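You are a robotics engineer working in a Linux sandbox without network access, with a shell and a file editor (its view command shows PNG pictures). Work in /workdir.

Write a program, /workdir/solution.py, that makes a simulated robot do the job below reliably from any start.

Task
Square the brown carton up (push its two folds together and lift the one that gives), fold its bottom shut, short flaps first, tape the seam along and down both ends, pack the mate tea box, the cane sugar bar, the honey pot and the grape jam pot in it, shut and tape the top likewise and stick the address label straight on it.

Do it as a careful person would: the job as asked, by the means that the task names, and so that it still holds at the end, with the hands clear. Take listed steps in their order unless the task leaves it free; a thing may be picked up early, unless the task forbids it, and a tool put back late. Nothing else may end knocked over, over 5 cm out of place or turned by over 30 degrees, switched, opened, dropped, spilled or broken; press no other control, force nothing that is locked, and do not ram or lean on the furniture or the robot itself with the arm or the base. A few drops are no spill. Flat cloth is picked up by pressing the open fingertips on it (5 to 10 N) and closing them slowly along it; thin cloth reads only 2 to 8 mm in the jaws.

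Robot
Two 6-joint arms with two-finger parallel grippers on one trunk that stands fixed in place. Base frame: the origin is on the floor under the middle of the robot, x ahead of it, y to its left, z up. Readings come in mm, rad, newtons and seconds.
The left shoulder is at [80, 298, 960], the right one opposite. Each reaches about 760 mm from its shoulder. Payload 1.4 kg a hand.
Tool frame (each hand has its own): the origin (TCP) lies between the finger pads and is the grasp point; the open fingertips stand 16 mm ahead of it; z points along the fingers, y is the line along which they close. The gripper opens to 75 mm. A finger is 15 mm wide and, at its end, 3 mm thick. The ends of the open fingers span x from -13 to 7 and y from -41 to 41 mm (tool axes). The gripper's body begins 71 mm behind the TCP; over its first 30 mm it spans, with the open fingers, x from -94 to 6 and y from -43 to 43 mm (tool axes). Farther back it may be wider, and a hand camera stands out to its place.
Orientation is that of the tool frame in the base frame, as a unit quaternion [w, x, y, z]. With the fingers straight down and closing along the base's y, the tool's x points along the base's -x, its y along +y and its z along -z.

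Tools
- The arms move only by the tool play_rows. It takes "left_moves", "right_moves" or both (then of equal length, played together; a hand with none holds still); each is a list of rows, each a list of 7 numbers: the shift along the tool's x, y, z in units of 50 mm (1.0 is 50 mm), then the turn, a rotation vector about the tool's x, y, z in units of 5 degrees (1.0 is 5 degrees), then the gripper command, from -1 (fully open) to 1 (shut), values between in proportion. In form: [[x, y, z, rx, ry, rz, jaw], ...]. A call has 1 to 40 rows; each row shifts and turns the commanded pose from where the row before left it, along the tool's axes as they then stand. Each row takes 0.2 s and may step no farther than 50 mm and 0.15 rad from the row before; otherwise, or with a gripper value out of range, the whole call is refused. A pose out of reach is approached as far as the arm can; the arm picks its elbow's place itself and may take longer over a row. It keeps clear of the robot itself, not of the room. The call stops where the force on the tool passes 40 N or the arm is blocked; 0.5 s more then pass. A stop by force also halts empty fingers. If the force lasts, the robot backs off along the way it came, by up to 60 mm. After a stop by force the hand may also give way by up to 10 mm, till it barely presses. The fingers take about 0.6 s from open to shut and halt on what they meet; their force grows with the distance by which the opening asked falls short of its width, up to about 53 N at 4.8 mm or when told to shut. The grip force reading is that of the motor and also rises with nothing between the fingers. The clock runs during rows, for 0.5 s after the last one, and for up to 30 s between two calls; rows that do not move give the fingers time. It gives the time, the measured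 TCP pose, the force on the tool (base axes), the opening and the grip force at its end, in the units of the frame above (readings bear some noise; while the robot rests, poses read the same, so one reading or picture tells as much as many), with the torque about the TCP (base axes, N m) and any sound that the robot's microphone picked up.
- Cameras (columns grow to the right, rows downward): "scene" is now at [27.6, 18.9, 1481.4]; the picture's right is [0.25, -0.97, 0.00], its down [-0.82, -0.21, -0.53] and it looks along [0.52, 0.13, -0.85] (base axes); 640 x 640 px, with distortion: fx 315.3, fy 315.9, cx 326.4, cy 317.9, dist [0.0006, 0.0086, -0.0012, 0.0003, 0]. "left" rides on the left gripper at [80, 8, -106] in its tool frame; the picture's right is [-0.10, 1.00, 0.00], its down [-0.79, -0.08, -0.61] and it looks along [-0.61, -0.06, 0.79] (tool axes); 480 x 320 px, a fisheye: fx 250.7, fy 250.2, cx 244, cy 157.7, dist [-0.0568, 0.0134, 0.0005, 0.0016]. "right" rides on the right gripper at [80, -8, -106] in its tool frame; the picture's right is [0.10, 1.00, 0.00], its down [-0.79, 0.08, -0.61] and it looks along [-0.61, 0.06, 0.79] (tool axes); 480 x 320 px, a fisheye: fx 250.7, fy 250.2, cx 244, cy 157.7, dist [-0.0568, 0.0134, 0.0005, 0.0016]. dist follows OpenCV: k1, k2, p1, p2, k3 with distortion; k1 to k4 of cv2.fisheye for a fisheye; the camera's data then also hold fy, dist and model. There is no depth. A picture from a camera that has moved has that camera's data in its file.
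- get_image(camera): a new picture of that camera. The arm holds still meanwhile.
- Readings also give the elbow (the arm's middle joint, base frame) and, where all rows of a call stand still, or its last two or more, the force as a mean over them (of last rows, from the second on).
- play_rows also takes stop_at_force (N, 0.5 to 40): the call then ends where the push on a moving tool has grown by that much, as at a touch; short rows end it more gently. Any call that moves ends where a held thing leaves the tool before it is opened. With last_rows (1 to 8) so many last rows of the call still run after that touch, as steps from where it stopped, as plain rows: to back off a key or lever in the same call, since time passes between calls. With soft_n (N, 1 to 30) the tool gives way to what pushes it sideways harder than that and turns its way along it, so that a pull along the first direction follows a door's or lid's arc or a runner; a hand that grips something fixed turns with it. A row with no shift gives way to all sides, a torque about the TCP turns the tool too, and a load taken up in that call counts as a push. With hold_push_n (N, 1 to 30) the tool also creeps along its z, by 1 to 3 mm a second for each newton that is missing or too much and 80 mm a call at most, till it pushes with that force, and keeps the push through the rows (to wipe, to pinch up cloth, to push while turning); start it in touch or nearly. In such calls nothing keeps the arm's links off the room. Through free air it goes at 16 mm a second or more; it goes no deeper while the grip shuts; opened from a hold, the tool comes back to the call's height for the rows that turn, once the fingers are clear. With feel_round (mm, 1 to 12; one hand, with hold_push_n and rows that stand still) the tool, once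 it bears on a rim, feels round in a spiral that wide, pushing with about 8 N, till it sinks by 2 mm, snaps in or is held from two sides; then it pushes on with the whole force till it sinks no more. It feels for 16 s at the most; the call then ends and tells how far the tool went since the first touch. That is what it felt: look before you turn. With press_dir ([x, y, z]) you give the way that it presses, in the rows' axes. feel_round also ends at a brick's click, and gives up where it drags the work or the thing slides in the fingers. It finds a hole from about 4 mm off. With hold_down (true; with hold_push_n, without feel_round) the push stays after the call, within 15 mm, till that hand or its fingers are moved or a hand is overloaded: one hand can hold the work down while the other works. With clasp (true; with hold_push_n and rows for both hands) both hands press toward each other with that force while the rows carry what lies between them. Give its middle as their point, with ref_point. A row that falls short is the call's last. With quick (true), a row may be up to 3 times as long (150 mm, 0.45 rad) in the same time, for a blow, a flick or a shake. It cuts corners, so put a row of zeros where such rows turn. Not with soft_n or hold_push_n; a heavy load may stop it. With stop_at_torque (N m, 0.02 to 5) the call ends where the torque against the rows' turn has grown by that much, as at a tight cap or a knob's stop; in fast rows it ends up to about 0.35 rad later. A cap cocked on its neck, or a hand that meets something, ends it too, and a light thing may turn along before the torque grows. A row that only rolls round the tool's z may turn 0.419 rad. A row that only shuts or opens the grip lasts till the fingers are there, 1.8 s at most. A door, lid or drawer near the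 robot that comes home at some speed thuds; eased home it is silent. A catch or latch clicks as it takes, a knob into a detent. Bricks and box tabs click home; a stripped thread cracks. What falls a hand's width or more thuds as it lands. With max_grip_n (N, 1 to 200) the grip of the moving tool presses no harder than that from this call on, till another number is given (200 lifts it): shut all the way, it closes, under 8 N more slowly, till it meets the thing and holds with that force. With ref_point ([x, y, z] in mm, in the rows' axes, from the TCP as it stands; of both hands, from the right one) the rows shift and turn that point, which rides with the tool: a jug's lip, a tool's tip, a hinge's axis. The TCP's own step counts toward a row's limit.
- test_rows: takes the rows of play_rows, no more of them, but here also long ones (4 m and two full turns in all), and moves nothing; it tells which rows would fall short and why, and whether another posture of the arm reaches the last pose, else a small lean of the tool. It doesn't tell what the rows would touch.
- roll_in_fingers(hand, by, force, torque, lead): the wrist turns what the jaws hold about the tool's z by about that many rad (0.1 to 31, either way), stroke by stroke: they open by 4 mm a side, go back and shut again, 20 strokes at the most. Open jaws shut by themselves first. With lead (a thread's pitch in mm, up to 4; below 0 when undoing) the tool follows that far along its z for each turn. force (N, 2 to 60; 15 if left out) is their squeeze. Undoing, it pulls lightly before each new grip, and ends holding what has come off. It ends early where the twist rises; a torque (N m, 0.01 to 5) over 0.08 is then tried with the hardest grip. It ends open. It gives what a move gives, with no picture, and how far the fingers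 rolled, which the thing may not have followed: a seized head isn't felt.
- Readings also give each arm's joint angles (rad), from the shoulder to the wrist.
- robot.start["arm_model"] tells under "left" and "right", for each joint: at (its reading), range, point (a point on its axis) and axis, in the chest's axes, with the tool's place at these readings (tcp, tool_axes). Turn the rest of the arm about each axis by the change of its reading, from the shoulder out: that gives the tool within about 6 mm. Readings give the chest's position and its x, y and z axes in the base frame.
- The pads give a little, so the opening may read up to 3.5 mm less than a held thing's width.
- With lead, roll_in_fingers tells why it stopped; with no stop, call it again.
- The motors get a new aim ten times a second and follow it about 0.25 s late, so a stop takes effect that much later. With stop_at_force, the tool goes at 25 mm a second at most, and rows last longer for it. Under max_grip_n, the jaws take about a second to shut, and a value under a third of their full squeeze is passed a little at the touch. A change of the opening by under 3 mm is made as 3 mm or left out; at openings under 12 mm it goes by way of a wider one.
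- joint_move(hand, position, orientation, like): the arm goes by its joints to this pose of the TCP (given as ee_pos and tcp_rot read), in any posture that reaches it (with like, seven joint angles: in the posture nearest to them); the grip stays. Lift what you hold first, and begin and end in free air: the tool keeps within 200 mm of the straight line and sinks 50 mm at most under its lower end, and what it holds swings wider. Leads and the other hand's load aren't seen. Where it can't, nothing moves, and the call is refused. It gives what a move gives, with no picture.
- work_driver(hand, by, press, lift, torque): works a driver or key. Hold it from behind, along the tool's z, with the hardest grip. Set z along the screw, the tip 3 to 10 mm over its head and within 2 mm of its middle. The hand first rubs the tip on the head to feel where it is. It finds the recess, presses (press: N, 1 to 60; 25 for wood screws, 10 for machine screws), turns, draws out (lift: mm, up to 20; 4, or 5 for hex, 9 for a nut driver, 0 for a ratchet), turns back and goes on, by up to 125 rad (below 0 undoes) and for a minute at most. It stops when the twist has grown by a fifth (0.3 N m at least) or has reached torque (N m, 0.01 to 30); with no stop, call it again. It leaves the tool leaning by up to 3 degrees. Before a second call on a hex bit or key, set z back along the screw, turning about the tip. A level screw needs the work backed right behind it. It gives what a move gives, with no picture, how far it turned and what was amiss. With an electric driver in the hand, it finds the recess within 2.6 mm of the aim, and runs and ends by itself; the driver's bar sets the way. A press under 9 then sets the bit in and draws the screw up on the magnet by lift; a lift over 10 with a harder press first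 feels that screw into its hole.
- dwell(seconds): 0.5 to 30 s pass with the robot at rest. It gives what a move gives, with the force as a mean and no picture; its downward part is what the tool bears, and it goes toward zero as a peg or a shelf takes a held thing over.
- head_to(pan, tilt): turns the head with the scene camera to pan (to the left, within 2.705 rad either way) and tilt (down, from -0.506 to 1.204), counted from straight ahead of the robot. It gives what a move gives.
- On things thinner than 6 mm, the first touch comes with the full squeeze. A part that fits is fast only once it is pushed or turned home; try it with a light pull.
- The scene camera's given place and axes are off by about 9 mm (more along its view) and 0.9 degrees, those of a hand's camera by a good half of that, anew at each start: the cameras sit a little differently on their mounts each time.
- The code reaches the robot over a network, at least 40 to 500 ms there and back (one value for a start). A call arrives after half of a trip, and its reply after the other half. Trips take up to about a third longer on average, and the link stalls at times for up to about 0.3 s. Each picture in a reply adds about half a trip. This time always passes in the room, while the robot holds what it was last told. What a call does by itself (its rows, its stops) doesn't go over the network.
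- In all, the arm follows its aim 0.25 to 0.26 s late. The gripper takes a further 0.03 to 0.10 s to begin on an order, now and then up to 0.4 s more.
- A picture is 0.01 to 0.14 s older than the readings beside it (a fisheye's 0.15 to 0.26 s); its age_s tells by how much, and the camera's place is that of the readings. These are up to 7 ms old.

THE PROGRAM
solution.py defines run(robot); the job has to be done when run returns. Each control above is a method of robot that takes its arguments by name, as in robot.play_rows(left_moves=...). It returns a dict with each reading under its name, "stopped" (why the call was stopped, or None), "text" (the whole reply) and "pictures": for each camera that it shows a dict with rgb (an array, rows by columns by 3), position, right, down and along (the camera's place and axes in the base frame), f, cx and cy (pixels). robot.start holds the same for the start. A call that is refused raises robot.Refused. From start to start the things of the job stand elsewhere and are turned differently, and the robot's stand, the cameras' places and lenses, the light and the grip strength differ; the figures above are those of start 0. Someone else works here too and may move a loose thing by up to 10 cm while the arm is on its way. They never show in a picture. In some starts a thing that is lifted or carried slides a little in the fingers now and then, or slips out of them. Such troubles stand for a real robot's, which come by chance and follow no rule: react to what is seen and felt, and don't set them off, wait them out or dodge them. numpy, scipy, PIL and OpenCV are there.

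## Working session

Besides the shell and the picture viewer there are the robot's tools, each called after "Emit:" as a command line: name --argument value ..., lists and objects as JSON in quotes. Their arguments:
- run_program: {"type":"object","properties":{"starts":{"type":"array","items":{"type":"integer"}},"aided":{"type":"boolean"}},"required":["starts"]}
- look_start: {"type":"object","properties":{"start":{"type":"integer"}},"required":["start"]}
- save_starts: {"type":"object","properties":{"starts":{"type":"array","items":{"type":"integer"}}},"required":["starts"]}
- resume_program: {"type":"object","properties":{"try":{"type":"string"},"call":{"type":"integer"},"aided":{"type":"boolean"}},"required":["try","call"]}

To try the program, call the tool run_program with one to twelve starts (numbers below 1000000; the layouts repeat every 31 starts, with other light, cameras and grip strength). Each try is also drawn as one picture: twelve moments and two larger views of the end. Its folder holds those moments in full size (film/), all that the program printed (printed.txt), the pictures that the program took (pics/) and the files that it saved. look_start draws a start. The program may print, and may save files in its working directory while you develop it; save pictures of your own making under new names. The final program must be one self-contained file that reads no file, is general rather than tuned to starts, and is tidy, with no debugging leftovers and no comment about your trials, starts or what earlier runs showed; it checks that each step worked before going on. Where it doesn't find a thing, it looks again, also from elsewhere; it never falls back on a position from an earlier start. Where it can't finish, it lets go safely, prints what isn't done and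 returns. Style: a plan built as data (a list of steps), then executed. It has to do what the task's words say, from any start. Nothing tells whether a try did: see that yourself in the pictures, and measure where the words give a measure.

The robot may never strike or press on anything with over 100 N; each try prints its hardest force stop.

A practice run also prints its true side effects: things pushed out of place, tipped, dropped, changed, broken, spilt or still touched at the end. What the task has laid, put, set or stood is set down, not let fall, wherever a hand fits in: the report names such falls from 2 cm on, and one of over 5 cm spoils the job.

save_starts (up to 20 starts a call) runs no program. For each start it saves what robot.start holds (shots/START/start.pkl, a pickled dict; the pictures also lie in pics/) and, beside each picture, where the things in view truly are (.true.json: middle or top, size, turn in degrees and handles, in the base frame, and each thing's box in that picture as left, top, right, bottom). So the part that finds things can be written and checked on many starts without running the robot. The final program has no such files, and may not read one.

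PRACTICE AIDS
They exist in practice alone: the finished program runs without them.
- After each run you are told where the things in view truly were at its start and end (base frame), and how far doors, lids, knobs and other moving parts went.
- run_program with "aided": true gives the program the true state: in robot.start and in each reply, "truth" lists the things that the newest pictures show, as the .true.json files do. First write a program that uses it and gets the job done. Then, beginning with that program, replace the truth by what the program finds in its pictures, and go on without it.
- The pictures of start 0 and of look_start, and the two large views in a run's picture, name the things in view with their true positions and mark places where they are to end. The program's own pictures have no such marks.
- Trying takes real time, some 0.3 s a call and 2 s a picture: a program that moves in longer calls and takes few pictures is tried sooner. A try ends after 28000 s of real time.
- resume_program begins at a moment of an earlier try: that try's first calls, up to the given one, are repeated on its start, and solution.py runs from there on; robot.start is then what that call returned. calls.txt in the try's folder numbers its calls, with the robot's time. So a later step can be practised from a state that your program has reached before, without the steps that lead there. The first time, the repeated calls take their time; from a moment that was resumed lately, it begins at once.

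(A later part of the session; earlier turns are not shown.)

Emit:
run_program --starts '[1,3,7,8,11,15,16,18,19,21,23,24]' --aided true

```text
start 1: the program ran to its end; ended at 1213 s after 588 calls; force stops 0; side effects: none; picture: runs/108_start1/film.png
truly, at the start (base frame, mm): mate tea box middle [411.0, 175.0, 761.0], turned 154.0 degrees; brown carton inside top [393.0, -9.0, 818.0], turned -93.0 degrees; cane sugar bar middle [467.0, 360.0, 758.0], turned -156.0 degrees; honey pot middle [390.0, -347.0, 763.0], turned -122.0 degrees; grape jam pot middle [509.0, -345.0, 763.0], turned 87.0 degrees; address label middle [577.0, 238.0, 815.0], turned -81.0 degrees; brown carton back bottom flap middle [340.0, -156.0, 751.0], turned to 0.0 degrees (shut 90.0, open 0.0); brown carton left bottom flap middle [355.0, 28.0, 748.0], turned to 0.0 degrees (shut 90.0, open 0.0); brown carton front bottom flap middle [349.0, -7.0, 742.0], turned to 0.0 degrees (shut 90.0, open 0.0); brown carton back wall middle [429.0, -162.0, 751.0], turned to 178.0 degrees (shut 90.0, open 0.0); brown carton left wall middle [440.0, 23.0, 748.0], turned to 2.0 degrees (shut 90.0, open 0.0); brown carton back top flap middle [518.0, -167.0, 751.0], turned to 0.0 degrees (shut 90.0, open 0.0); brown carton left top flap middle [525.0, 18.0, 748.0], turned to 0.0 degrees (shut 90.0, open 0.0); brown carton front top flap middle [527.0, -17.0, 742.0], turned to 0.0 degrees (shut 90.0, open 0.0); label feeder middle [602.0, 242.0, 777.0], turned -81.0 degrees
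truly, at the end (base frame, mm): brown carton middle [414.0, -81.0, 792.0], turned 148.0 degrees; brown carton inside top [455.0, -16.0, 748.0], turned 148.0 degrees; cane sugar bar middle [486.0, -69.0, 765.0], turned 146.0 degrees; address label middle [464.0, 10.0, 845.0], turned -121.0 degrees; red tape gun middle [503.0, -466.0, 769.0], turned 0.0 degrees
truly, parts that move: brown carton back bottom flap turns from 90 (shut) to 0 (open) degrees: 0 at the start, -3.9 to 90.3 on the way, 90 at the end; brown carton left bottom flap turns from 90 (shut) to 0 (open) degrees: 0 at the start, -1.3 to 143.5 on the way, 89.7 at the end; brown carton front bottom flap turns from 90 (shut) to 0 (open) degrees: 0 at the start, -1.5 to 90.3 on the way, 90 at the end; brown carton back wall turns from 90 (shut) to 0 (open) degrees: 178 at the start, 45 to 178 on the way, 90.1 at the end; brown carton left wall turns from 90 (shut) to 0 (open) degrees: 2 at the start, 2 to 135 on the way, 90 at the end; brown carton back top flap turns from 90 (shut) to 0 (open) degrees: 0 at the start, -3.9 to 90.3 on the way, 89.9 at the end; brown carton left top flap turns from 90 (shut) to 0 (open) degrees: 0 at the start, -0.9 to 127.4 on the way, 89.8 at the end; brown carton front top flap turns from 90 (shut) to 0 (open) degrees: 0 at the start, -1.6 to 90.3 on the way, 90.1 at the end

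start 3: the program ran to its end; ended at 1445 s after 614 calls; force stops 0; side effects: none; picture: runs/108_start3/film.png
truly, at the start (base frame, mm): mate tea box middle [409.0, 335.0, 761.0], turned -157.0 degrees; brown carton inside top [445.0, 98.0, 818.0], turned -108.0 degrees; cane sugar bar middle [422.0, 521.0, 758.0], turned -105.0 degrees; honey pot middle [410.0, -232.0, 763.0], turned 86.0 degrees; grape jam pot middle [624.0, -195.0, 763.0], turned -119.0 degrees; address label middle [520.0, 316.0, 815.0], turned -97.0 degrees; brown carton back bottom flap middle [357.0, -31.0, 751.0], turned to 0.0 degrees (shut 90.0, open 0.0); brown carton right bottom flap middle [350.0, -66.0, 744.0], turned to -0.0 degrees (shut 90.0, open 0.0); brown carton back wall middle [442.0, -58.0, 751.0], turned to 178.0 degrees (shut 90.0, open 0.0); brown carton front bottom flap middle [402.0, 112.0, 742.0], turned to 0.0 degrees (shut 90.0, open 0.0); brown carton left bottom flap middle [417.0, 144.0, 748.0], turned to 0.0 degrees (shut 90.0, open 0.0); brown carton back top flap middle [527.0, -85.0, 751.0], turned to 0.0 degrees (shut 90.0, open 0.0); brown carton left wall middle [498.0, 118.0, 748.0], turned to 2.0 degrees (shut 90.0, open 0.0); brown carton front top flap middle [572.0, 58.0, 742.0], turned to 0.0 degrees (shut 90.0, open 0.0); brown carton left top flap middle [579.0, 93.0, 748.0], turned to 0.0 degrees (shut 90.0, open 0.0); red tape gun middle [504.0, -366.0, 769.0], turned 2.0 degrees
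truly, at the end (base frame, mm): brown carton middle [408.0, -93.0, 792.0], turned 156.0 degrees; brown carton inside top [439.0, -23.0, 748.0], turned 156.0 degrees; cane sugar bar middle [478.0, -71.0, 765.0], turned 155.0 degrees; address label middle [429.0, 7.0, 845.0], turned -105.0 degrees; red tape gun middle [499.0, -367.0, 769.0], turned 1.0 degrees; label feeder middle [546.0, 313.0, 777.0], turned -97.0 degrees
truly, parts that move: brown carton back bottom flap turns from 90 (shut) to 0 (open) degrees: 0 at the start, -4.8 to 90.3 on the way, 90 at the end; brown carton right bottom flap turns from 90 (shut) to 0 (open) degrees: -0 at the start, -1.4 to 140.5 on the way, 89.7 at the end; brown carton back wall turns from 90 (shut) to 0 (open) degrees: 178 at the start, 45 to 178 on the way, 90 at the end; brown carton front bottom flap turns from 90 (shut) to 0 (open) degrees: 0 at the start, -10.5 to 90.3 on the way, 90.1 at the end; brown carton left bottom flap turns from 90 (shut) to 0 (open) degrees: 0 at the start, -0.2 to 137.3 on the way, 89.7 at the end; brown carton back top flap turns from 90 (shut) to 0 (open) degrees: 0 at the start, -3.8 to 90.3 on the way, 89.9 at the end; brown carton left wall turns from 90 (shut) to 0 (open) degrees: 2 at the start, 2 to 135 on the way, 90.1 at the end; brown carton front top flap turns from 90 (shut) to 0 (open) degrees: 0 at the start, -1.4 to 90.3 on the way, 90 at the end
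Trouble make sure that the label is straight the label is not straight
Trouble make sure that the label is straight the label is not straight
Trouble make sure that the label is straight the label is not straight
Trouble make sure that the label is straight the label is not straight
Trouble make sure that the label is straight the label is not straight

start 7: the program ran to its end; ended at 1242 s after 567 calls; force stops 0; side effects: none; picture: runs/108_start7/film.png
truly, at the start (base frame, mm): brown carton middle [423.0, -26.0, 742.0], turned -88.0 degrees; mate tea box middle [441.0, 168.0, 761.0], turned -38.0 degrees; brown carton inside top [378.0, -28.0, 818.0], turned -88.0 degrees; cane sugar bar middle [389.0, 272.0, 758.0], turned 21.0 degrees; honey pot middle [370.0, -348.0, 763.0], turned 24.0 degrees; grape jam pot middle [580.0, -350.0, 763.0], turned -22.0 degrees; address label middle [602.0, 209.0, 815.0], turned -89.0 degrees; brown carton back bottom flap middle [340.0, -179.0, 751.0], turned to 0.0 degrees (shut 90.0, open 0.0); brown carton back wall middle [429.0, -176.0, 751.0], turned to 178.0 degrees (shut 90.0, open 0.0); brown carton front bottom flap middle [334.0, -30.0, 742.0], turned to 0.0 degrees (shut 90.0, open 0.0); brown carton left bottom flap middle [337.0, 6.0, 748.0], turned to 0.0 degrees (shut 90.0, open 0.0); brown carton left wall middle [422.0, 9.0, 748.0], turned to 2.0 degrees (shut 90.0, open 0.0); brown carton back top flap middle [517.0, -173.0, 751.0], turned to 0.0 degrees (shut 90.0, open 0.0); brown carton front top flap middle [512.0, -23.0, 742.0], turned to 0.0 degrees (shut 90.0, open 0.0); brown carton left top flap middle [507.0, 12.0, 748.0], turned to 0.0 degrees (shut 90.0,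 open 0.0); red tape gun middle [503.0, -466.0, 769.0], turned 2.0 degrees
truly, at the end (base frame, mm): brown carton middle [410.0, -87.0, 792.0], turned 148.0 degrees; mate tea box middle [516.0, -16.0, 768.0], turned -35.0 degrees; brown carton inside top [451.0, -23.0, 748.0], turned 148.0 degrees; cane sugar bar middle [480.0, -74.0, 765.0], turned -34.0 degrees; address label middle [602.0, 209.0, 815.0], turned -89.0 degrees; brown carton front top flap middle [426.0, -62.0, 866.0], turned to 52.7 degrees (shut 90.0, open 0.0)
truly, parts that move: brown carton back bottom flap turns from 90 (shut) to 0 (open) degrees: 0 at the start, -3.4 to 90.3 on the way, 90 at the end; brown carton back wall turns from 90 (shut) to 0 (open) degrees: 178 at the start, 45 to 178 on the way, 90.8 at the end; brown carton front bottom flap turns from 90 (shut) to 0 (open) degrees: 0 at the start, -1.5 to 90.3 on the way, 90 at the end; brown carton left bottom flap turns from 90 (shut) to 0 (open) degrees: 0 at the start, -0.6 to 141.3 on the way, 89.7 at the end; brown carton left wall turns from 90 (shut) to 0 (open) degrees: 2 at the start, 2 to 135 on the way, 89.2 at the end; brown carton back top flap turns from 90 (shut) to 0 (open) degrees: 0 at the start, -3.1 to 90.3 on the way, 51.3 at the end; brown carton front top flap turns from 90 (shut) to 0 (open) degrees: 0 at the start, -0.9 to 90.3 on the way, 52.7 at the end; brown carton left top flap turns from 90 (shut) to 0 (open) degrees: 0 at the start, -2.1 to 129.2 on the way, 87.7 at the end
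Trouble tape the bottom the roller left its track
Trouble pack the sugar the sugar is not where it was
Trouble tape the top stopped in row 12 (right hand): the held thing left the tool; the commanded pose is now the measured one
Trouble tape the top there is no room or reach to take the tape gun
Trouble tape the top there is no room or reach to take the tape gun
Trouble tape the top there is no room or reach to take the tape gun
Trouble tape the top there is no room or reach to take the tape gun

start 8: the program ran to its end; ended at 1330 s after 628 calls; force stops 0; side effects: none; picture: runs/108_start8/film.png
truly, at the start (base frame, mm): brown carton middle [480.0, -55.0, 742.0], turned -90.0 degrees; mate tea box middle [357.0, 211.0, 761.0], turned 78.0 degrees; brown carton inside top [435.0, -55.0, 818.0], turned -90.0 degrees; cane sugar bar middle [467.0, 302.0, 758.0], turned -64.0 degrees; honey pot middle [345.0, -399.0, 763.0], turned 40.0 degrees; grape jam pot middle [521.0, -390.0, 763.0], turned 67.0 degrees; address label middle [565.0, 160.0, 815.0], turned -90.0 degrees; brown carton back bottom flap middle [391.0, -205.0, 751.0], turned to 0.0 degrees (shut 90.0, open 0.0); brown carton back wall middle [480.0, -205.0, 751.0], turned to 178.0 degrees (shut 90.0, open 0.0); brown carton front bottom flap middle [391.0, -55.0, 742.0], turned to 0.0 degrees (shut 90.0, open 0.0); brown carton left bottom flap middle [395.0, -20.0, 748.0], turned to 0.0 degrees (shut 90.0, open 0.0); brown carton back top flap middle [569.0, -205.0, 751.0], turned to 0.0 degrees (shut 90.0, open 0.0); brown carton left wall middle [480.0, -20.0, 748.0], turned to 2.0 degrees (shut 90.0, open 0.0); brown carton front top flap middle [569.0, -55.0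, 742.0], turned to 0.0 degrees (shut 90.0, open 0.0); brown carton left top flap middle [565.0, -20.0, 748.0], turned to 0.0 degrees (shut 90.0, open 0.0); red tape gun middle [503.0, -516.0, 769.0], turned 2.0 degrees
truly, at the end (base frame, mm): brown carton middle [416.0, -88.0, 792.0], turned 153.0 degrees; brown carton inside top [451.0, -20.0, 748.0], turned 153.0 degrees; cane sugar bar middle [486.0, -69.0, 765.0], turned -27.0 degrees; address label middle [456.0, 3.0, 845.0], turned -120.0 degrees; red tape gun middle [506.0, -521.0, 769.0], turned 1.0 degrees
truly, parts that move: brown carton back bottom flap turns from 90 (shut) to 0 (open) degrees: 0 at the start, -3.2 to 90.3 on the way, 90 at the end; brown carton back wall turns from 90 (shut) to 0 (open) degrees: 178 at the start, 45 to 178 on the way, 90.7 at the end; brown carton front bottom flap turns from 90 (shut) to 0 (open) degrees: 0 at the start, -3 to 90.3 on the way, 90.1 at the end; brown carton left bottom flap turns from 90 (shut) to 0 (open) degrees: 0 at the start, -2.9 to 143.5 on the way, 89.7 at the end; brown carton back top flap turns from 90 (shut) to 0 (open) degrees: 0 at the start, -2.4 to 90.3 on the way, 89.9 at the end; brown carton left wall turns from 90 (shut) to 0 (open) degrees: 2 at the start, 2 to 135 on the way, 89.3 at the end; brown carton front top flap turns from 90 (shut) to 0 (open) degrees: 0 at the start, -1.6 to 90.3 on the way, 90 at the end; brown carton left top flap turns from 90 (shut) to 0 (open) degrees: 0 at the start, -1.4 to 124.1 on the way, 89.7 at the end
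Trouble pack the sugar the fingers missed the sugar

start 11: the program ran to its end; ended at 1361 s after 607 calls; force stops 0; side effects: none; picture: runs/108_start11/film.png
truly, at the start (base frame, mm): brown carton middle [456.0, 29.0, 742.0], turned -74.0 degrees; mate tea box middle [385.0, 213.0, 761.0], turned -11.0 degrees; brown carton inside top [413.0, 17.0, 818.0], turned -74.0 degrees; cane sugar bar middle [394.0, 334.0, 758.0], turned 88.0 degrees; honey pot middle [345.0, -154.0, 763.0], turned -44.0 degrees; grape jam pot middle [602.0, -310.0, 763.0], turned 54.0 degrees; address label middle [570.0, 227.0, 815.0], turned -84.0 degrees; brown carton back bottom flap middle [411.0, -139.0, 751.0], turned to 0.0 degrees (shut 90.0, open 0.0); brown carton front bottom flap middle [371.0, 5.0, 742.0], turned to 0.0 degrees (shut 90.0, open 0.0); brown carton left bottom flap middle [365.0, 40.0, 748.0], turned to 0.0 degrees (shut 90.0, open 0.0); brown carton back wall middle [497.0, -116.0, 751.0], turned to 178.0 degrees (shut 90.0, open 0.0); brown carton left wall middle [447.0, 63.0, 748.0], turned to 2.0 degrees (shut 90.0, open 0.0); brown carton back top flap middle [582.0, -92.0, 751.0], turned to 0.0 degrees (shut 90.0, open 0.0); brown carton front top flap middle [542.0, 53.0, 742.0], turned to 0.0 degrees (shut 90.0, open 0.0); brown carton left top flap middle [529.0, 86.0, 748.0], turned to 0.0 degrees (shut 90.0, open 0.0); red tape gun middle [503.0, -466.0, 769.0], turned 2.0 degrees
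truly, at the end (base frame, mm): brown carton middle [411.0, -88.0, 792.0], turned 151.0 degrees; brown carton inside top [448.0, -20.0, 748.0], turned 151.0 degrees; cane sugar bar middle [478.0, -74.0, 765.0], turned -29.0 degrees; address label middle [456.0, 7.0, 845.0], turned -118.0 degrees; red tape gun middle [504.0, -468.0, 769.0], turned 1.0 degrees
truly, parts that move: brown carton back bottom flap turns from 90 (shut) to 0 (open) degrees: 0 at the start, -2 to 90.3 on the way, 90 at the end; brown carton front bottom flap turns from 90 (shut) to 0 (open) degrees: 0 at the start, -1.5 to 90.3 on the way, 90.1 at the end; brown carton left bottom flap turns from 90 (shut) to 0 (open) degrees: 0 at the start, -0.5 to 144.7 on the way, 89.7 at the end; brown carton back wall turns from 90 (shut) to 0 (open) degrees: 178 at the start, 45 to 178 on the way, 90.8 at the end; brown carton left wall turns from 90 (shut) to 0 (open) degrees: 2 at the start, 2 to 135 on the way, 89.2 at the end; brown carton back top flap turns from 90 (shut) to 0 (open) degrees: 0 at the start, -3 to 90.3 on the way, 89.9 at the end; brown carton front top flap turns from 90 (shut) to 0 (open) degrees: 0 at the start, -1.5 to 90.3 on the way, 90 at the end; brown carton left top flap turns from 90 (shut) to 0 (open) degrees: 0 at the start, -1.5 to 130 on the way, 89.8 at the end

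start 15: the program ran to its end; ended at 1641 s after 788 calls; force stops 0; side effects: none; picture: runs/108_start15/film.png
truly, at the start (base frame, mm): mate tea box middle [330.0, 321.0, 761.0], turned -104.0 degrees; brown carton inside top [400.0, 82.0, 818.0], turned -89.0 degrees; cane sugar bar middle [499.0, 481.0, 758.0], turned -160.0 degrees; honey pot middle [415.0, -235.0, 763.0], turned 115.0 degrees; grape jam pot middle [554.0, -226.0, 763.0], turned -26.0 degrees; address label middle [443.0, 328.0, 815.0], turned -121.0 degrees; brown carton back bottom flap middle [359.0, -69.0, 751.0], turned to 0.0 degrees (shut 90.0, open 0.0); label feeder middle [466.0, 315.0, 777.0], turned -121.0 degrees; brown carton left bottom flap middle [359.0, 116.0, 748.0], turned to 0.0 degrees (shut 90.0, open 0.0); brown carton left wall middle [444.0, 118.0, 748.0], turned to 2.0 degrees (shut 90.0, open 0.0); brown carton front bottom flap middle [356.0, 81.0, 742.0], turned to 0.0 degrees (shut 90.0, open 0.0); brown carton back wall middle [448.0, -67.0, 751.0], turned to 178.0 degrees (shut 90.0, open 0.0); brown carton left top flap middle [529.0, 119.0, 748.0], turned to 0.0 degrees (shut 90.0, open 0.0); brown carton front top flap middle [534.0, 84.0, 742.0], turned to 0.0 degrees (shut 90.0, open 0.0); brown carton back top flap middle [537.0, -66.0, 751.0], turned to 0.0 degrees (shut 90.0, open 0.0); red tape gun middle [453.0, -366.0, 769.0], turned 2.0 degrees
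truly, at the end (base frame, mm): brown carton middle [411.0, -64.0, 792.0], turned 154.0 degrees; brown carton inside top [445.0, 5.0, 748.0], turned 154.0 degrees; cane sugar bar middle [481.0, -44.0, 765.0], turned 152.0 degrees; address label middle [454.0, 28.0, 845.0], turned -116.0 degrees; red tape gun middle [457.0, -367.0, 769.0], turned 1.0 degrees; label feeder middle [466.0, 315.0, 777.0], turned -121.0 degrees
truly, parts that move: brown carton back bottom flap turns from 90 (shut) to 0 (open) degrees: 0 at the start, -5.1 to 90.3 on the way, 90 at the end; brown carton left bottom flap turns from 90 (shut) to 0 (open) degrees: 0 at the start, 0 to 141.8 on the way, 89.7 at the end; brown carton left wall turns from 90 (shut) to 0 (open) degrees: 2 at the start, 2 to 135 on the way, 90 at the end; brown carton front bottom flap turns from 90 (shut) to 0 (open) degrees: 0 at the start, -11.4 to 90.3 on the way, 90.1 at the end; brown carton back wall turns from 90 (shut) to 0 (open) degrees: 178 at the start, 45 to 178 on the way, 90 at the end; brown carton left top flap turns from 90 (shut) to 0 (open) degrees: 0 at the start, -2.2 to 125.9 on the way, 89.7 at the end; brown carton front top flap turns from 90 (shut) to 0 (open) degrees: 0 at the start, -1.2 to 90.3 on the way, 90 at the end; brown carton back top flap turns from 90 (shut) to 0 (open) degrees: 0 at the start, -6.8 to 90.3 on the way, 89.9 at the end
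Trouble pack the honey the honey is not where it was
Trouble pack the honey the honey is not where it was
Trouble pack the jam the jam met something on its way down
Trouble pack the jam the jam met something on its way down
Trouble pack the jam there is no room or reach to move the jam
Trouble pack the jam the jam met something on its way down

start 16: the program ran to its end; ended at 1350 s after 558 calls; force stops 0; side effects: none; picture: runs/108_start16/film.png
truly, at the start (base frame, mm): mate tea box middle [393.0, 307.0, 761.0], turned 4.0 degrees; brown carton inside top [456.0, 31.0, 818.0], turned -84.0 degrees; cane sugar bar middle [452.0, 404.0, 758.0], turned -55.0 degrees; honey pot middle [343.0, -178.0, 763.0], turned -179.0 degrees; grape jam pot middle [435.0, -295.0, 763.0], turned -150.0 degrees; address label middle [664.0, 235.0, 815.0], turned -56.0 degrees; brown carton left bottom flap middle [412.0, 61.0, 748.0], turned to 0.0 degrees (shut 90.0, open 0.0); brown carton back bottom flap middle [429.0, -123.0, 751.0], turned to 0.0 degrees (shut 90.0, open 0.0); brown carton front bottom flap middle [412.0, 26.0, 742.0], turned to 0.0 degrees (shut 90.0, open 0.0); brown carton left wall middle [496.0, 70.0, 748.0], turned to 2.0 degrees (shut 90.0, open 0.0); brown carton back wall middle [517.0, -113.0, 751.0], turned to 178.0 degrees (shut 90.0, open 0.0); brown carton left top flap middle [581.0, 80.0, 748.0], turned to 0.0 degrees (shut 90.0, open 0.0); brown carton front top flap middle [589.0, 45.0, 742.0], turned to 0.0 degrees (shut 90.0, open 0.0); brown carton back top flap middle [605.0, -103.0, 751.0], turned to 0.0 degrees (shut 90.0, open 0.0); label feeder middle [686.0, 250.0, 777.0], turned -56.0 degrees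; red tape gun middle [504.0, -416.0, 769.0], turned 2.0 degrees
truly, at the end (base frame, mm): brown carton middle [402.0, -100.0, 792.0], turned 145.0 degrees; cane sugar bar middle [474.0, -94.0, 765.0], turned -36.0 degrees; address label middle [461.0, -11.0, 845.0], turned -124.0 degrees; red tape gun middle [501.0, -419.0, 769.0], turned 1.0 degrees
truly, parts that move: brown carton left bottom flap turns from 90 (shut) to 0 (open) degrees: 0 at the start, -0.3 to 142.9 on the way, 89.7 at the end; brown carton back bottom flap turns from 90 (shut) to 0 (open) degrees: 0 at the start, -2.5 to 90.3 on the way, 89.9 at the end; brown carton front bottom flap turns from 90 (shut) to 0 (open) degrees: 0 at the start, -1.5 to 90.3 on the way, 90 at the end; brown carton left wall turns from 90 (shut) to 0 (open) degrees: 2 at the start, 2 to 135 on the way, 89.1 at the end; brown carton back wall turns from 90 (shut) to 0 (open) degrees: 178 at the start, 45 to 178 on the way, 90.9 at the end; brown carton left top flap turns from 90 (shut) to 0 (open) degrees: 0 at the start, -2.2 to 128.7 on the way, 89.7 at the end; brown carton front top flap turns from 90 (shut) to 0 (open) degrees: 0 at the start, -1.5 to 90.3 on the way, 90 at the end; brown carton back top flap turns from 90 (shut) to 0 (open) degrees: 0 at the start, -3.7 to 90.2 on the way, 89.8 at the end

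start 18: the program ran to its end; ended at 1295 s after 615 calls; force stops 0; side effects: none; picture: runs/108_start18/film.png
truly, at the start (base frame, mm): mate tea box middle [368.0, 413.0, 761.0], turned 55.0 degrees; brown carton inside top [412.0, 178.0, 818.0], turned -99.0 degrees; cane sugar bar middle [474.0, 560.0, 758.0], turned -158.0 degrees; honey pot middle [388.0, -126.0, 763.0], turned -10.0 degrees; grape jam pot middle [629.0, -157.0, 763.0], turned 8.0 degrees; address label middle [633.0, 309.0, 815.0], turned -58.0 degrees; brown carton back bottom flap middle [346.0, 36.0, 751.0], turned to 0.0 degrees (shut 90.0, open 0.0); brown carton left bottom flap middle [378.0, 219.0, 748.0], turned to 0.0 degrees (shut 90.0, open 0.0); brown carton back wall middle [434.0, 23.0, 751.0], turned to 178.0 degrees (shut 90.0, open 0.0); brown carton front bottom flap middle [369.0, 184.0, 742.0], turned to 0.0 degrees (shut 90.0, open 0.0); brown carton left wall middle [462.0, 206.0, 748.0], turned to 2.0 degrees (shut 90.0, open 0.0); brown carton back top flap middle [521.0, 9.0, 751.0], turned to 0.0 degrees (shut 90.0, open 0.0); brown carton left top flap middle [546.0, 193.0, 748.0], turned to 0.0 degrees (shut 90.0, open 0.0); brown carton front top flap middle [544.0, 157.0, 742.0], turned to 0.0 degrees (shut 90.0, open 0.0); label feeder middle [655.0, 323.0, 777.0], turned -58.0 degrees
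truly, at the end (base frame, mm): brown carton middle [409.0, -85.0, 792.0], turned 152.0 degrees; brown carton inside top [445.0, -17.0, 748.0], turned 152.0 degrees; cane sugar bar middle [480.0, -68.0, 765.0], turned 150.0 degrees; address label middle [453.0, 9.0, 845.0], turned -118.0 degrees; red tape gun middle [498.0, -318.0, 769.0], turned 1.0 degrees
truly, parts that move: brown carton back bottom flap turns from 90 (shut) to 0 (open) degrees: 0 at the start, -3.8 to 90.3 on the way, 90 at the end; brown carton left bottom flap turns from 90 (shut) to 0 (open) degrees: 0 at the start, -0.3 to 136.8 on the way, 89.7 at the end; brown carton back wall turns from 90 (shut) to 0 (open) degrees: 178 at the start, 45 to 178 on the way, 90.8 at the end; brown carton front bottom flap turns from 90 (shut) to 0 (open) degrees: 0 at the start, -1.5 to 90.3 on the way, 90.1 at the end; brown carton left wall turns from 90 (shut) to 0 (open) degrees: 2 at the start, 2 to 135 on the way, 89.2 at the end; brown carton back top flap turns from 90 (shut) to 0 (open) degrees: 0 at the start, -4.4 to 90.3 on the way, 89.9 at the end; brown carton left top flap turns from 90 (shut) to 0 (open) degrees: 0 at the start, -1.8 to 127.5 on the way, 89.9 at the end; brown carton front top flap turns from 90 (shut) to 0 (open) degrees: 0 at the start, -1.5 to 90.3 on the way, 90.1 at the end
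Trouble pack the jam stopped in row 6 (right hand): the held thing left the tool; the commanded pose is now the measured one

start 19: the program ran to its end; ended at 1468 s after 693 calls; force stops 0; side effects: none; picture: runs/108_start19/film.png
truly, at the start (base frame, mm): mate tea box middle [466.0, 307.0, 761.0], turned 4.0 degrees; brown carton inside top [442.0, 126.0, 818.0], turned -99.0 degrees; cane sugar bar middle [407.0, 460.0, 758.0], turned 91.0 degrees; honey pot middle [376.0, -229.0, 763.0], turned -61.0 degrees; grape jam pot middle [618.0, -235.0, 763.0], turned 128.0 degrees; address label middle [639.0, 320.0, 815.0], turned -99.0 degrees; brown carton back bottom flap middle [376.0, -16.0, 751.0], turned to 0.0 degrees (shut 90.0, open 0.0); brown carton left bottom flap middle [408.0, 167.0, 748.0], turned to 0.0 degrees (shut 90.0, open 0.0); brown carton front bottom flap middle [399.0, 132.0, 742.0], turned to 0.0 degrees (shut 90.0, open 0.0); brown carton left wall middle [492.0, 154.0, 748.0], turned to 2.0 degrees (shut 90.0, open 0.0); brown carton back wall middle [464.0, -29.0, 751.0], turned to 178.0 degrees (shut 90.0, open 0.0); brown carton left top flap middle [576.0, 141.0, 748.0], turned to 0.0 degrees (shut 90.0, open 0.0); brown carton back top flap middle [552.0, -43.0, 751.0], turned to 0.0 degrees (shut 90.0, open 0.0); brown carton front top flap middle [574.0, 105.0, 742.0], turned to 0.0 degrees (shut 90.0, open 0.0); label feeder middle [665.0, 316.0, 777.0], turned -99.0 degrees; red tape gun middle [503.0, -366.0, 769.0], turned 2.0 degrees
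truly, at the end (base frame, mm): brown carton middle [412.0, -86.0, 792.0], turned 152.0 degrees; brown carton inside top [449.0, -18.0, 748.0], turned 152.0 degrees; cane sugar bar middle [483.0, -68.0, 765.0], turned -30.0 degrees; address label middle [457.0, 7.0, 845.0], turned -118.0 degrees; red tape gun middle [497.0, -369.0, 769.0], turned 1.0 degrees
truly, parts that move: brown carton back bottom flap turns from 90 (shut) to 0 (open) degrees: 0 at the start, -2.4 to 90.3 on the way, 90 at the end; brown carton left bottom flap turns from 90 (shut) to 0 (open) degrees: 0 at the start, -0.8 to 142.5 on the way, 89.7 at the end; brown carton front bottom flap turns from 90 (shut) to 0 (open) degrees: 0 at the start, -11.3 to 90.3 on the way, 90.1 at the end; brown carton left wall turns from 90 (shut) to 0 (open) degrees: 2 at the start, 2 to 135 on the way, 89.5 at the end; brown carton back wall turns from 90 (shut) to 0 (open) degrees: 178 at the start, 45 to 178 on the way, 90.6 at the end; brown carton left top flap turns from 90 (shut) to 0 (open) degrees: 0 at the start, -1.5 to 122.6 on the way, 89.7 at the end; brown carton back top flap turns from 90 (shut) to 0 (open) degrees: 0 at the start, -4.1 to 90.3 on the way, 89.9 at the end; brown carton front top flap turns from 90 (shut) to 0 (open) degrees: 0 at the start, -1.7 to 90.3 on the way, 90 at the end
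Trouble pack the jam the jam met something on its way down

start 21: the program ran to its end; ended at 1259 s after 595 calls; force stops 0; side effects: none; picture: runs/108_start21/film.png
truly, at the start (base frame, mm): brown carton middle [431.0, -28.0, 742.0], turned -80.0 degrees; mate tea box middle [493.0, 368.0, 761.0], turned 69.0 degrees; brown carton inside top [387.0, -36.0, 818.0], turned -80.0 degrees; cane sugar bar middle [397.0, 202.0, 758.0], turned -101.0 degrees; honey pot middle [364.0, -349.0, 763.0], turned 75.0 degrees; grape jam pot middle [554.0, -342.0, 763.0], turned -118.0 degrees; address label middle [558.0, 197.0, 815.0], turned -83.0 degrees; brown carton back bottom flap middle [369.0, -191.0, 751.0], turned to 0.0 degrees (shut 90.0, open 0.0); brown carton front bottom flap middle [344.0, -43.0, 742.0], turned to 0.0 degrees (shut 90.0, open 0.0); brown carton left bottom flap middle [342.0, -8.0, 748.0], turned to 0.0 degrees (shut 90.0, open 0.0); brown carton back wall middle [457.0, -176.0, 751.0], turned to 178.0 degrees (shut 90.0, open 0.0); brown carton left wall middle [425.0, 6.0, 748.0], turned to 2.0 degrees (shut 90.0, open 0.0); brown carton back top flap middle [544.0, -161.0, 751.0], turned to 0.0 degrees (shut 90.0, open 0.0); brown carton front top flap middle [519.0, -13.0, 742.0], turned to 0.0 degrees (shut 90.0, open 0.0); brown carton left top flap middle [509.0, 21.0, 748.0], turned to 0.0 degrees (shut 90.0, open 0.0); red tape gun middle [503.0, -466.0, 769.0], turned 2.0 degrees
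truly, at the end (base frame, mm): brown carton middle [424.0, -71.0, 792.0], turned 152.0 degrees; brown carton inside top [460.0, -3.0, 748.0], turned 152.0 degrees; cane sugar bar middle [498.0, -54.0, 765.0], turned 150.0 degrees; address label middle [457.0, 25.0, 845.0], turned -118.0 degrees; red tape gun middle [504.0, -468.0, 769.0], turned 0.0 degrees
truly, parts that move: brown carton back bottom flap turns from 90 (shut) to 0 (open) degrees: 0 at the start, -3.3 to 90.2 on the way, 90 at the end; brown carton front bottom flap turns from 90 (shut) to 0 (open) degrees: 0 at the start, -1.5 to 90.3 on the way, 90 at the end; brown carton left bottom flap turns from 90 (shut) to 0 (open) degrees: 0 at the start, -1.5 to 143.5 on the way, 89.7 at the end; brown carton back wall turns from 90 (shut) to 0 (open) degrees: 178 at the start, 45 to 178 on the way, 90 at the end; brown carton left wall turns from 90 (shut) to 0 (open) degrees: 2 at the start, 2 to 135 on the way, 90 at the end; brown carton back top flap turns from 90 (shut) to 0 (open) degrees: 0 at the start, -4 to 90.2 on the way, 89.9 at the end; brown carton front top flap turns from 90 (shut) to 0 (open) degrees: 0 at the start, -1.6 to 90.3 on the way, 90.1 at the end; brown carton left top flap turns from 90 (shut) to 0 (open) degrees: 0 at the start, -1.5 to 130 on the way, 89.8 at the end
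Trouble make room for the work the jam is not where it was

start 23: the program ran to its end; ended at 1283 s after 601 calls; force stops 0; side effects: none; picture: runs/108_start23/film.png
truly, at the start (base frame, mm): mate tea box middle [447.0, 390.0, 761.0], turned -9.0 degrees; brown carton inside top [435.0, 145.0, 818.0], turned -90.0 degrees; cane sugar bar middle [351.0, 476.0, 758.0], turned 169.0 degrees; honey pot middle [327.0, -160.0, 763.0], turned 48.0 degrees; grape jam pot middle [536.0, -184.0, 763.0], turned 47.0 degrees; address label middle [565.0, 360.0, 815.0], turned -90.0 degrees; brown carton back bottom flap middle [391.0, -5.0, 751.0], turned to 0.0 degrees (shut 90.0, open 0.0); brown carton back wall middle [480.0, -5.0, 751.0], turned to 178.0 degrees (shut 90.0, open 0.0); brown carton front bottom flap middle [391.0, 145.0, 742.0], turned to 0.0 degrees (shut 90.0, open 0.0); brown carton left bottom flap middle [395.0, 180.0, 748.0], turned to 0.0 degrees (shut 90.0, open 0.0); brown carton back top flap middle [569.0, -5.0, 751.0], turned to 0.0 degrees (shut 90.0, open 0.0); brown carton left wall middle [480.0, 180.0, 748.0], turned to 2.0 degrees (shut 90.0, open 0.0); brown carton front top flap middle [569.0, 145.0, 742.0], turned to 0.0 degrees (shut 90.0, open 0.0); brown carton left top flap middle [565.0, 180.0, 748.0], turned to 0.0 degrees (shut 90.0, open 0.0); red tape gun middle [503.0, -316.0, 769.0], turned 2.0 degrees
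truly, at the end (base frame, mm): brown carton middle [434.0, -83.0, 792.0], turned 148.0 degrees; cane sugar bar middle [505.0, -74.0, 765.0], turned 147.0 degrees; honey pot middle [388.0, -3.0, 770.0], turned -134.0 degrees; address label middle [482.0, 4.0, 846.0], turned -124.0 degrees; red tape gun middle [503.0, -319.0, 769.0], turned 1.0 degrees; label feeder middle [591.0, 360.0, 777.0], turned -90.0 degrees
truly, parts that move: brown carton back bottom flap turns from 90 (shut) to 0 (open) degrees: 0 at the start, -4.7 to 90.3 on the way, 90 at the end; brown carton back wall turns from 90 (shut) to 0 (open) degrees: 178 at the start, 45 to 178 on the way, 90.8 at the end; brown carton front bottom flap turns from 90 (shut) to 0 (open) degrees: 0 at the start, -2.5 to 90.3 on the way, 90 at the end; brown carton left bottom flap turns from 90 (shut) to 0 (open) degrees: 0 at the start, -1.4 to 144.7 on the way, 89.8 at the end; brown carton back top flap turns from 90 (shut) to 0 (open) degrees: 0 at the start, -4.5 to 90.3 on the way, 90 at the end; brown carton left wall turns from 90 (shut) to 0 (open) degrees: 2 at the start, 2 to 135 on the way, 89.2 at the end; brown carton front top flap turns from 90 (shut) to 0 (open) degrees: 0 at the start, -1.5 to 90.3 on the way, 90.1 at the end; brown carton left top flap turns from 90 (shut) to 0 (open) degrees: 0 at the start, -1.6 to 128.8 on the way, 89.8 at the end

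start 24: the program ran to its end; ended at 1282 s after 609 calls; force stops 0; side effects: none; picture: runs/108_start24/film.png
truly, at the start (base frame, mm): mate tea box middle [502.0, 248.0, 761.0], turned 69.0 degrees; brown carton inside top [444.0, -3.0, 818.0], turned -94.0 degrees; cane sugar bar middle [409.0, 386.0, 758.0], turned -103.0 degrees; honey pot middle [399.0, -303.0, 763.0], turned -81.0 degrees; grape jam pot middle [541.0, -376.0, 763.0], turned -87.0 degrees; address label middle [701.0, 140.0, 815.0], turned -121.0 degrees; brown carton back bottom flap middle [389.0, -149.0, 751.0], turned to 0.0 degrees (shut 90.0, open 0.0); brown carton left bottom flap middle [406.0, 35.0, 748.0], turned to 0.0 degrees (shut 90.0, open 0.0); brown carton front bottom flap middle [400.0, 1.0, 742.0], turned to 0.0 degrees (shut 90.0, open 0.0); brown carton back wall middle [477.0, -156.0, 751.0], turned to 178.0 degrees (shut 90.0, open 0.0); brown carton left wall middle [491.0, 29.0, 748.0], turned to 2.0 degrees (shut 90.0, open 0.0); brown carton left top flap middle [576.0, 23.0, 748.0], turned to 0.0 degrees (shut 90.0, open 0.0); brown carton back top flap middle [566.0, -162.0, 751.0], turned to 0.0 degrees (shut 90.0, open 0.0); brown carton front top flap middle [577.0, -13.0, 742.0], turned to 0.0 degrees (shut 90.0, open 0.0); label feeder middle [724.0, 126.0, 777.0], turned -121.0 degrees
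truly, at the end (base frame, mm): brown carton middle [409.0, -81.0, 792.0], turned 148.0 degrees; brown carton inside top [449.0, -16.0, 748.0], turned 148.0 degrees; cane sugar bar middle [480.0, -74.0, 765.0], turned 148.0 degrees; address label middle [461.0, 6.0, 845.0], turned -122.0 degrees; red tape gun middle [555.0, -513.0, 769.0], turned 2.0 degrees
truly, parts that move: brown carton back bottom flap turns from 90 (shut) to 0 (open) degrees: 0 at the start, -2.5 to 90.3 on the way, 90 at the end; brown carton left bottom flap turns from 90 (shut) to 0 (open) degrees: 0 at the start, -0.8 to 141.4 on the way, 89.7 at the end; brown carton front bottom flap turns from 90 (shut) to 0 (open) degrees: 0 at the start, -1.5 to 90.3 on the way, 90.1 at the end; brown carton back wall turns from 90 (shut) to 0 (open) degrees: 178 at the start, 45 to 178 on the way, 90.1 at the end; brown carton left wall turns from 90 (shut) to 0 (open) degrees: 2 at the start, 2 to 135 on the way, 89.9 at the end; brown carton left top flap turns from 90 (shut) to 0 (open) degrees: 0 at the start, -1.9 to 130 on the way, 90 at the end; brown carton back top flap turns from 90 (shut) to 0 (open) degrees: 0 at the start, -2.9 to 90.3 on the way, 89.9 at the end; brown carton front top flap turns from 90 (shut) to 0 (open) degrees: 0 at the start, -1.5 to 90.3 on the way, 90.1 at the end
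Trouble make room for the work the jam is not where it was
```

```bash
cd /workdir; for d in runs/108_*; do echo == $d; grep -h "TROUBLE\|CRASH\|GAVE\|FINISHED\|thud\|STOP" $d/out.txt|cut -c1-130; done; ls runs/108_start3/film runs/108_start3/pics | head -30; sed -n '/put_gun_back done/,$p' runs/108_start3/out.txt | cut -c1-170 | head -30
```

```text
== runs/108_start1
FINISHED
== runs/108_start11
FINISHED
== runs/108_start15
#370 TROUBLE pack the honey: the honey is not where it was [('pack', 2648), ('pack', 2384), ('take_goods', 2330), ('confirm', 1831
#381 TROUBLE pack the honey: the honey is not where it was [('pack', 2648), ('pack', 2384), ('take_goods', 2330), ('confirm', 1831
#443 TROUBLE pack the jam: the jam met something on its way down [('succeeds', 2659), ('pack', 2648), ('pack', 2385), ('set_down',
#486 TROUBLE pack the jam: the jam met something on its way down [('succeeds', 2659), ('pack', 2648), ('pack', 2385), ('set_down',
#498 TROUBLE pack the jam: there is no room or reach to move the jam [('pack', 2648), ('pack', 2384), ('take_goods', 2328), ('soun
#556 TROUBLE pack the jam: the jam met something on its way down [('succeeds', 2659), ('pack', 2648), ('pack', 2385), ('set_down',
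FINISHED
== runs/108_start16
FINISHED
== runs/108_start18
#397 STOP stopped in row 6 (right hand): the held thing left the tool; the commanded pose is now the measured one
#397 TROUBLE pack the jam: stopped in row 6 (right hand): the held thing left the tool; the commanded pose is now the measured one
FINISHED
== runs/108_start19
#463 TROUBLE pack the jam: the jam met something on its way down [('succeeds', 2659), ('pack', 2648), ('pack', 2385), ('set_down',
FINISHED
== runs/108_start21
#68 TROUBLE make room for the work: the jam is not where it was [('clear_away', 2376), ('park_goods', 2362), ('take_goods', 2330),
FINISHED
== runs/108_start23
FINISHED
== runs/108_start24
#89 TROUBLE make room for the work: the jam is not where it was [('clear_away', 2376), ('park_goods', 2362), ('take_goods', 2330),
FINISHED
== runs/108_start3
#610 TROUBLE make sure that the label is straight: the label is not straight [('succeeds', 2659), ('check_label', 2448)]
#611 TROUBLE make sure that the label is straight: the label is not straight [('succeeds', 2659), ('check_label', 2448)]
#612 TROUBLE make sure that the label is straight: the label is not straight [('succeeds', 2659), ('check_label', 2448)]
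#613 TROUBLE make sure that the label is straight: the label is not straight [('succeeds', 2659), ('check_label', 2448)]
#614 TROUBLE make sure that the label is straight: the label is not straight [('succeeds', 2659), ('check_label', 2448)]
GAVE UP make sure that the label is straight
== runs/108_start7
#209 TROUBLE tape the bottom: the roller left its track [('tape_seam', 2286), ('along_top', 2246), ('_t', 2642), ('to', 2241)]
#356 TROUBLE pack the sugar: the sugar is not where it was [('pack', 2648), ('pack', 2384), ('take_goods', 2330), ('confirm', 1831
#514 STOP stopped in row 12 (right hand): the held thing left the tool; the commanded pose is now the measured one
#514 HEARD thud
#514 TROUBLE tape the top: stopped in row 12 (right hand): the held thing left the tool; the commanded pose is now the measured on
#530 TROUBLE tape the top: there is no room or reach to take the tape gun [('turn_gun', 2161), ('move_gun', 2152), ('take_gun', 21
#541 TROUBLE tape the top: there is no room or reach to take the tape gun [('turn_gun', 2161), ('move_gun', 2152), ('take_gun', 21
#552 TROUBLE tape the top: there is no room or reach to take the tape gun [('turn_gun', 2161), ('move_gun', 2152), ('take_gun', 21
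#563 TROUBLE tape the top: there is no room or reach to take the tape gun [('turn_gun', 2161), ('move_gun', 2152), ('take_gun', 21
GAVE UP tape the top
== runs/108_start8
#323 TROUBLE pack the sugar: the fingers missed the sugar [('succeeds', 2659), ('pack', 2648), ('pack', 2384), ('take_goods', 2340
FINISHED
runs/108_start3/film:
00_0s.png
01_103s.png
02_271s.png
03_494s.png
04_640s.png
05_804s.png
06_988s.png
07_1102s.png
08_1177s.png
09_1287s.png
10_1443s.png
11_1445s.png

runs/108_start3/pics:
000_left.json
000_left.png
000_right.json
000_right.png
000_scene.json
000_scene.png
005_scene.json
005_scene.png
007_left.json
007_left.png
010_left.json
010_left.png
012_left.json
012_left.png
015_left.json
== #556 put_gun_back done t=1312 cpu 0
#557 find label scene [519 317  -7] 0.81 [-1  1  0]
#590 find stuck scene [454   2 150] 0.76 [ 1   0 180]
== #590 stick_label done t=1382 cpu 0
#604 MOVED grape jam pot [424.  17. 770.] -> [412.  14. 770.] 0 since 603
== #607 smooth_label done t=1433 cpu 0
#610 find stuck scene [429   7 165] 0.93 [  0    0 -180]
#610 TROUBLE make sure that the label is straight: the label is not straight [('succeeds', 2659), ('check_label', 2448)]
#611 find stuck scene [429   7 165] 0.93 [ 0   0 180]
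#611 TROUBLE make sure that the label is straight: the label is not straight [('succeeds', 2659), ('check_label', 2448)]
#612 find stuck scene [429   7 165] 0.93 [  0    0 -180]
#612 TROUBLE make sure that the label is straight: the label is not straight [('succeeds', 2659), ('check_label', 2448)]
#613 find stuck scene [429   7 165] 0.93 [ 0   0 180]
#613 TROUBLE make sure that the label is straight: the label is not straight [('succeeds', 2659), ('check_label', 2448)]
#614 find stuck scene [429   7 165] 0.93 [ 0   0 180]
#614 TROUBLE make sure that the label is straight: the label is not straight [('succeeds', 2659), ('check_label', 2448)]
GAVE UP make sure that the label is straight
```

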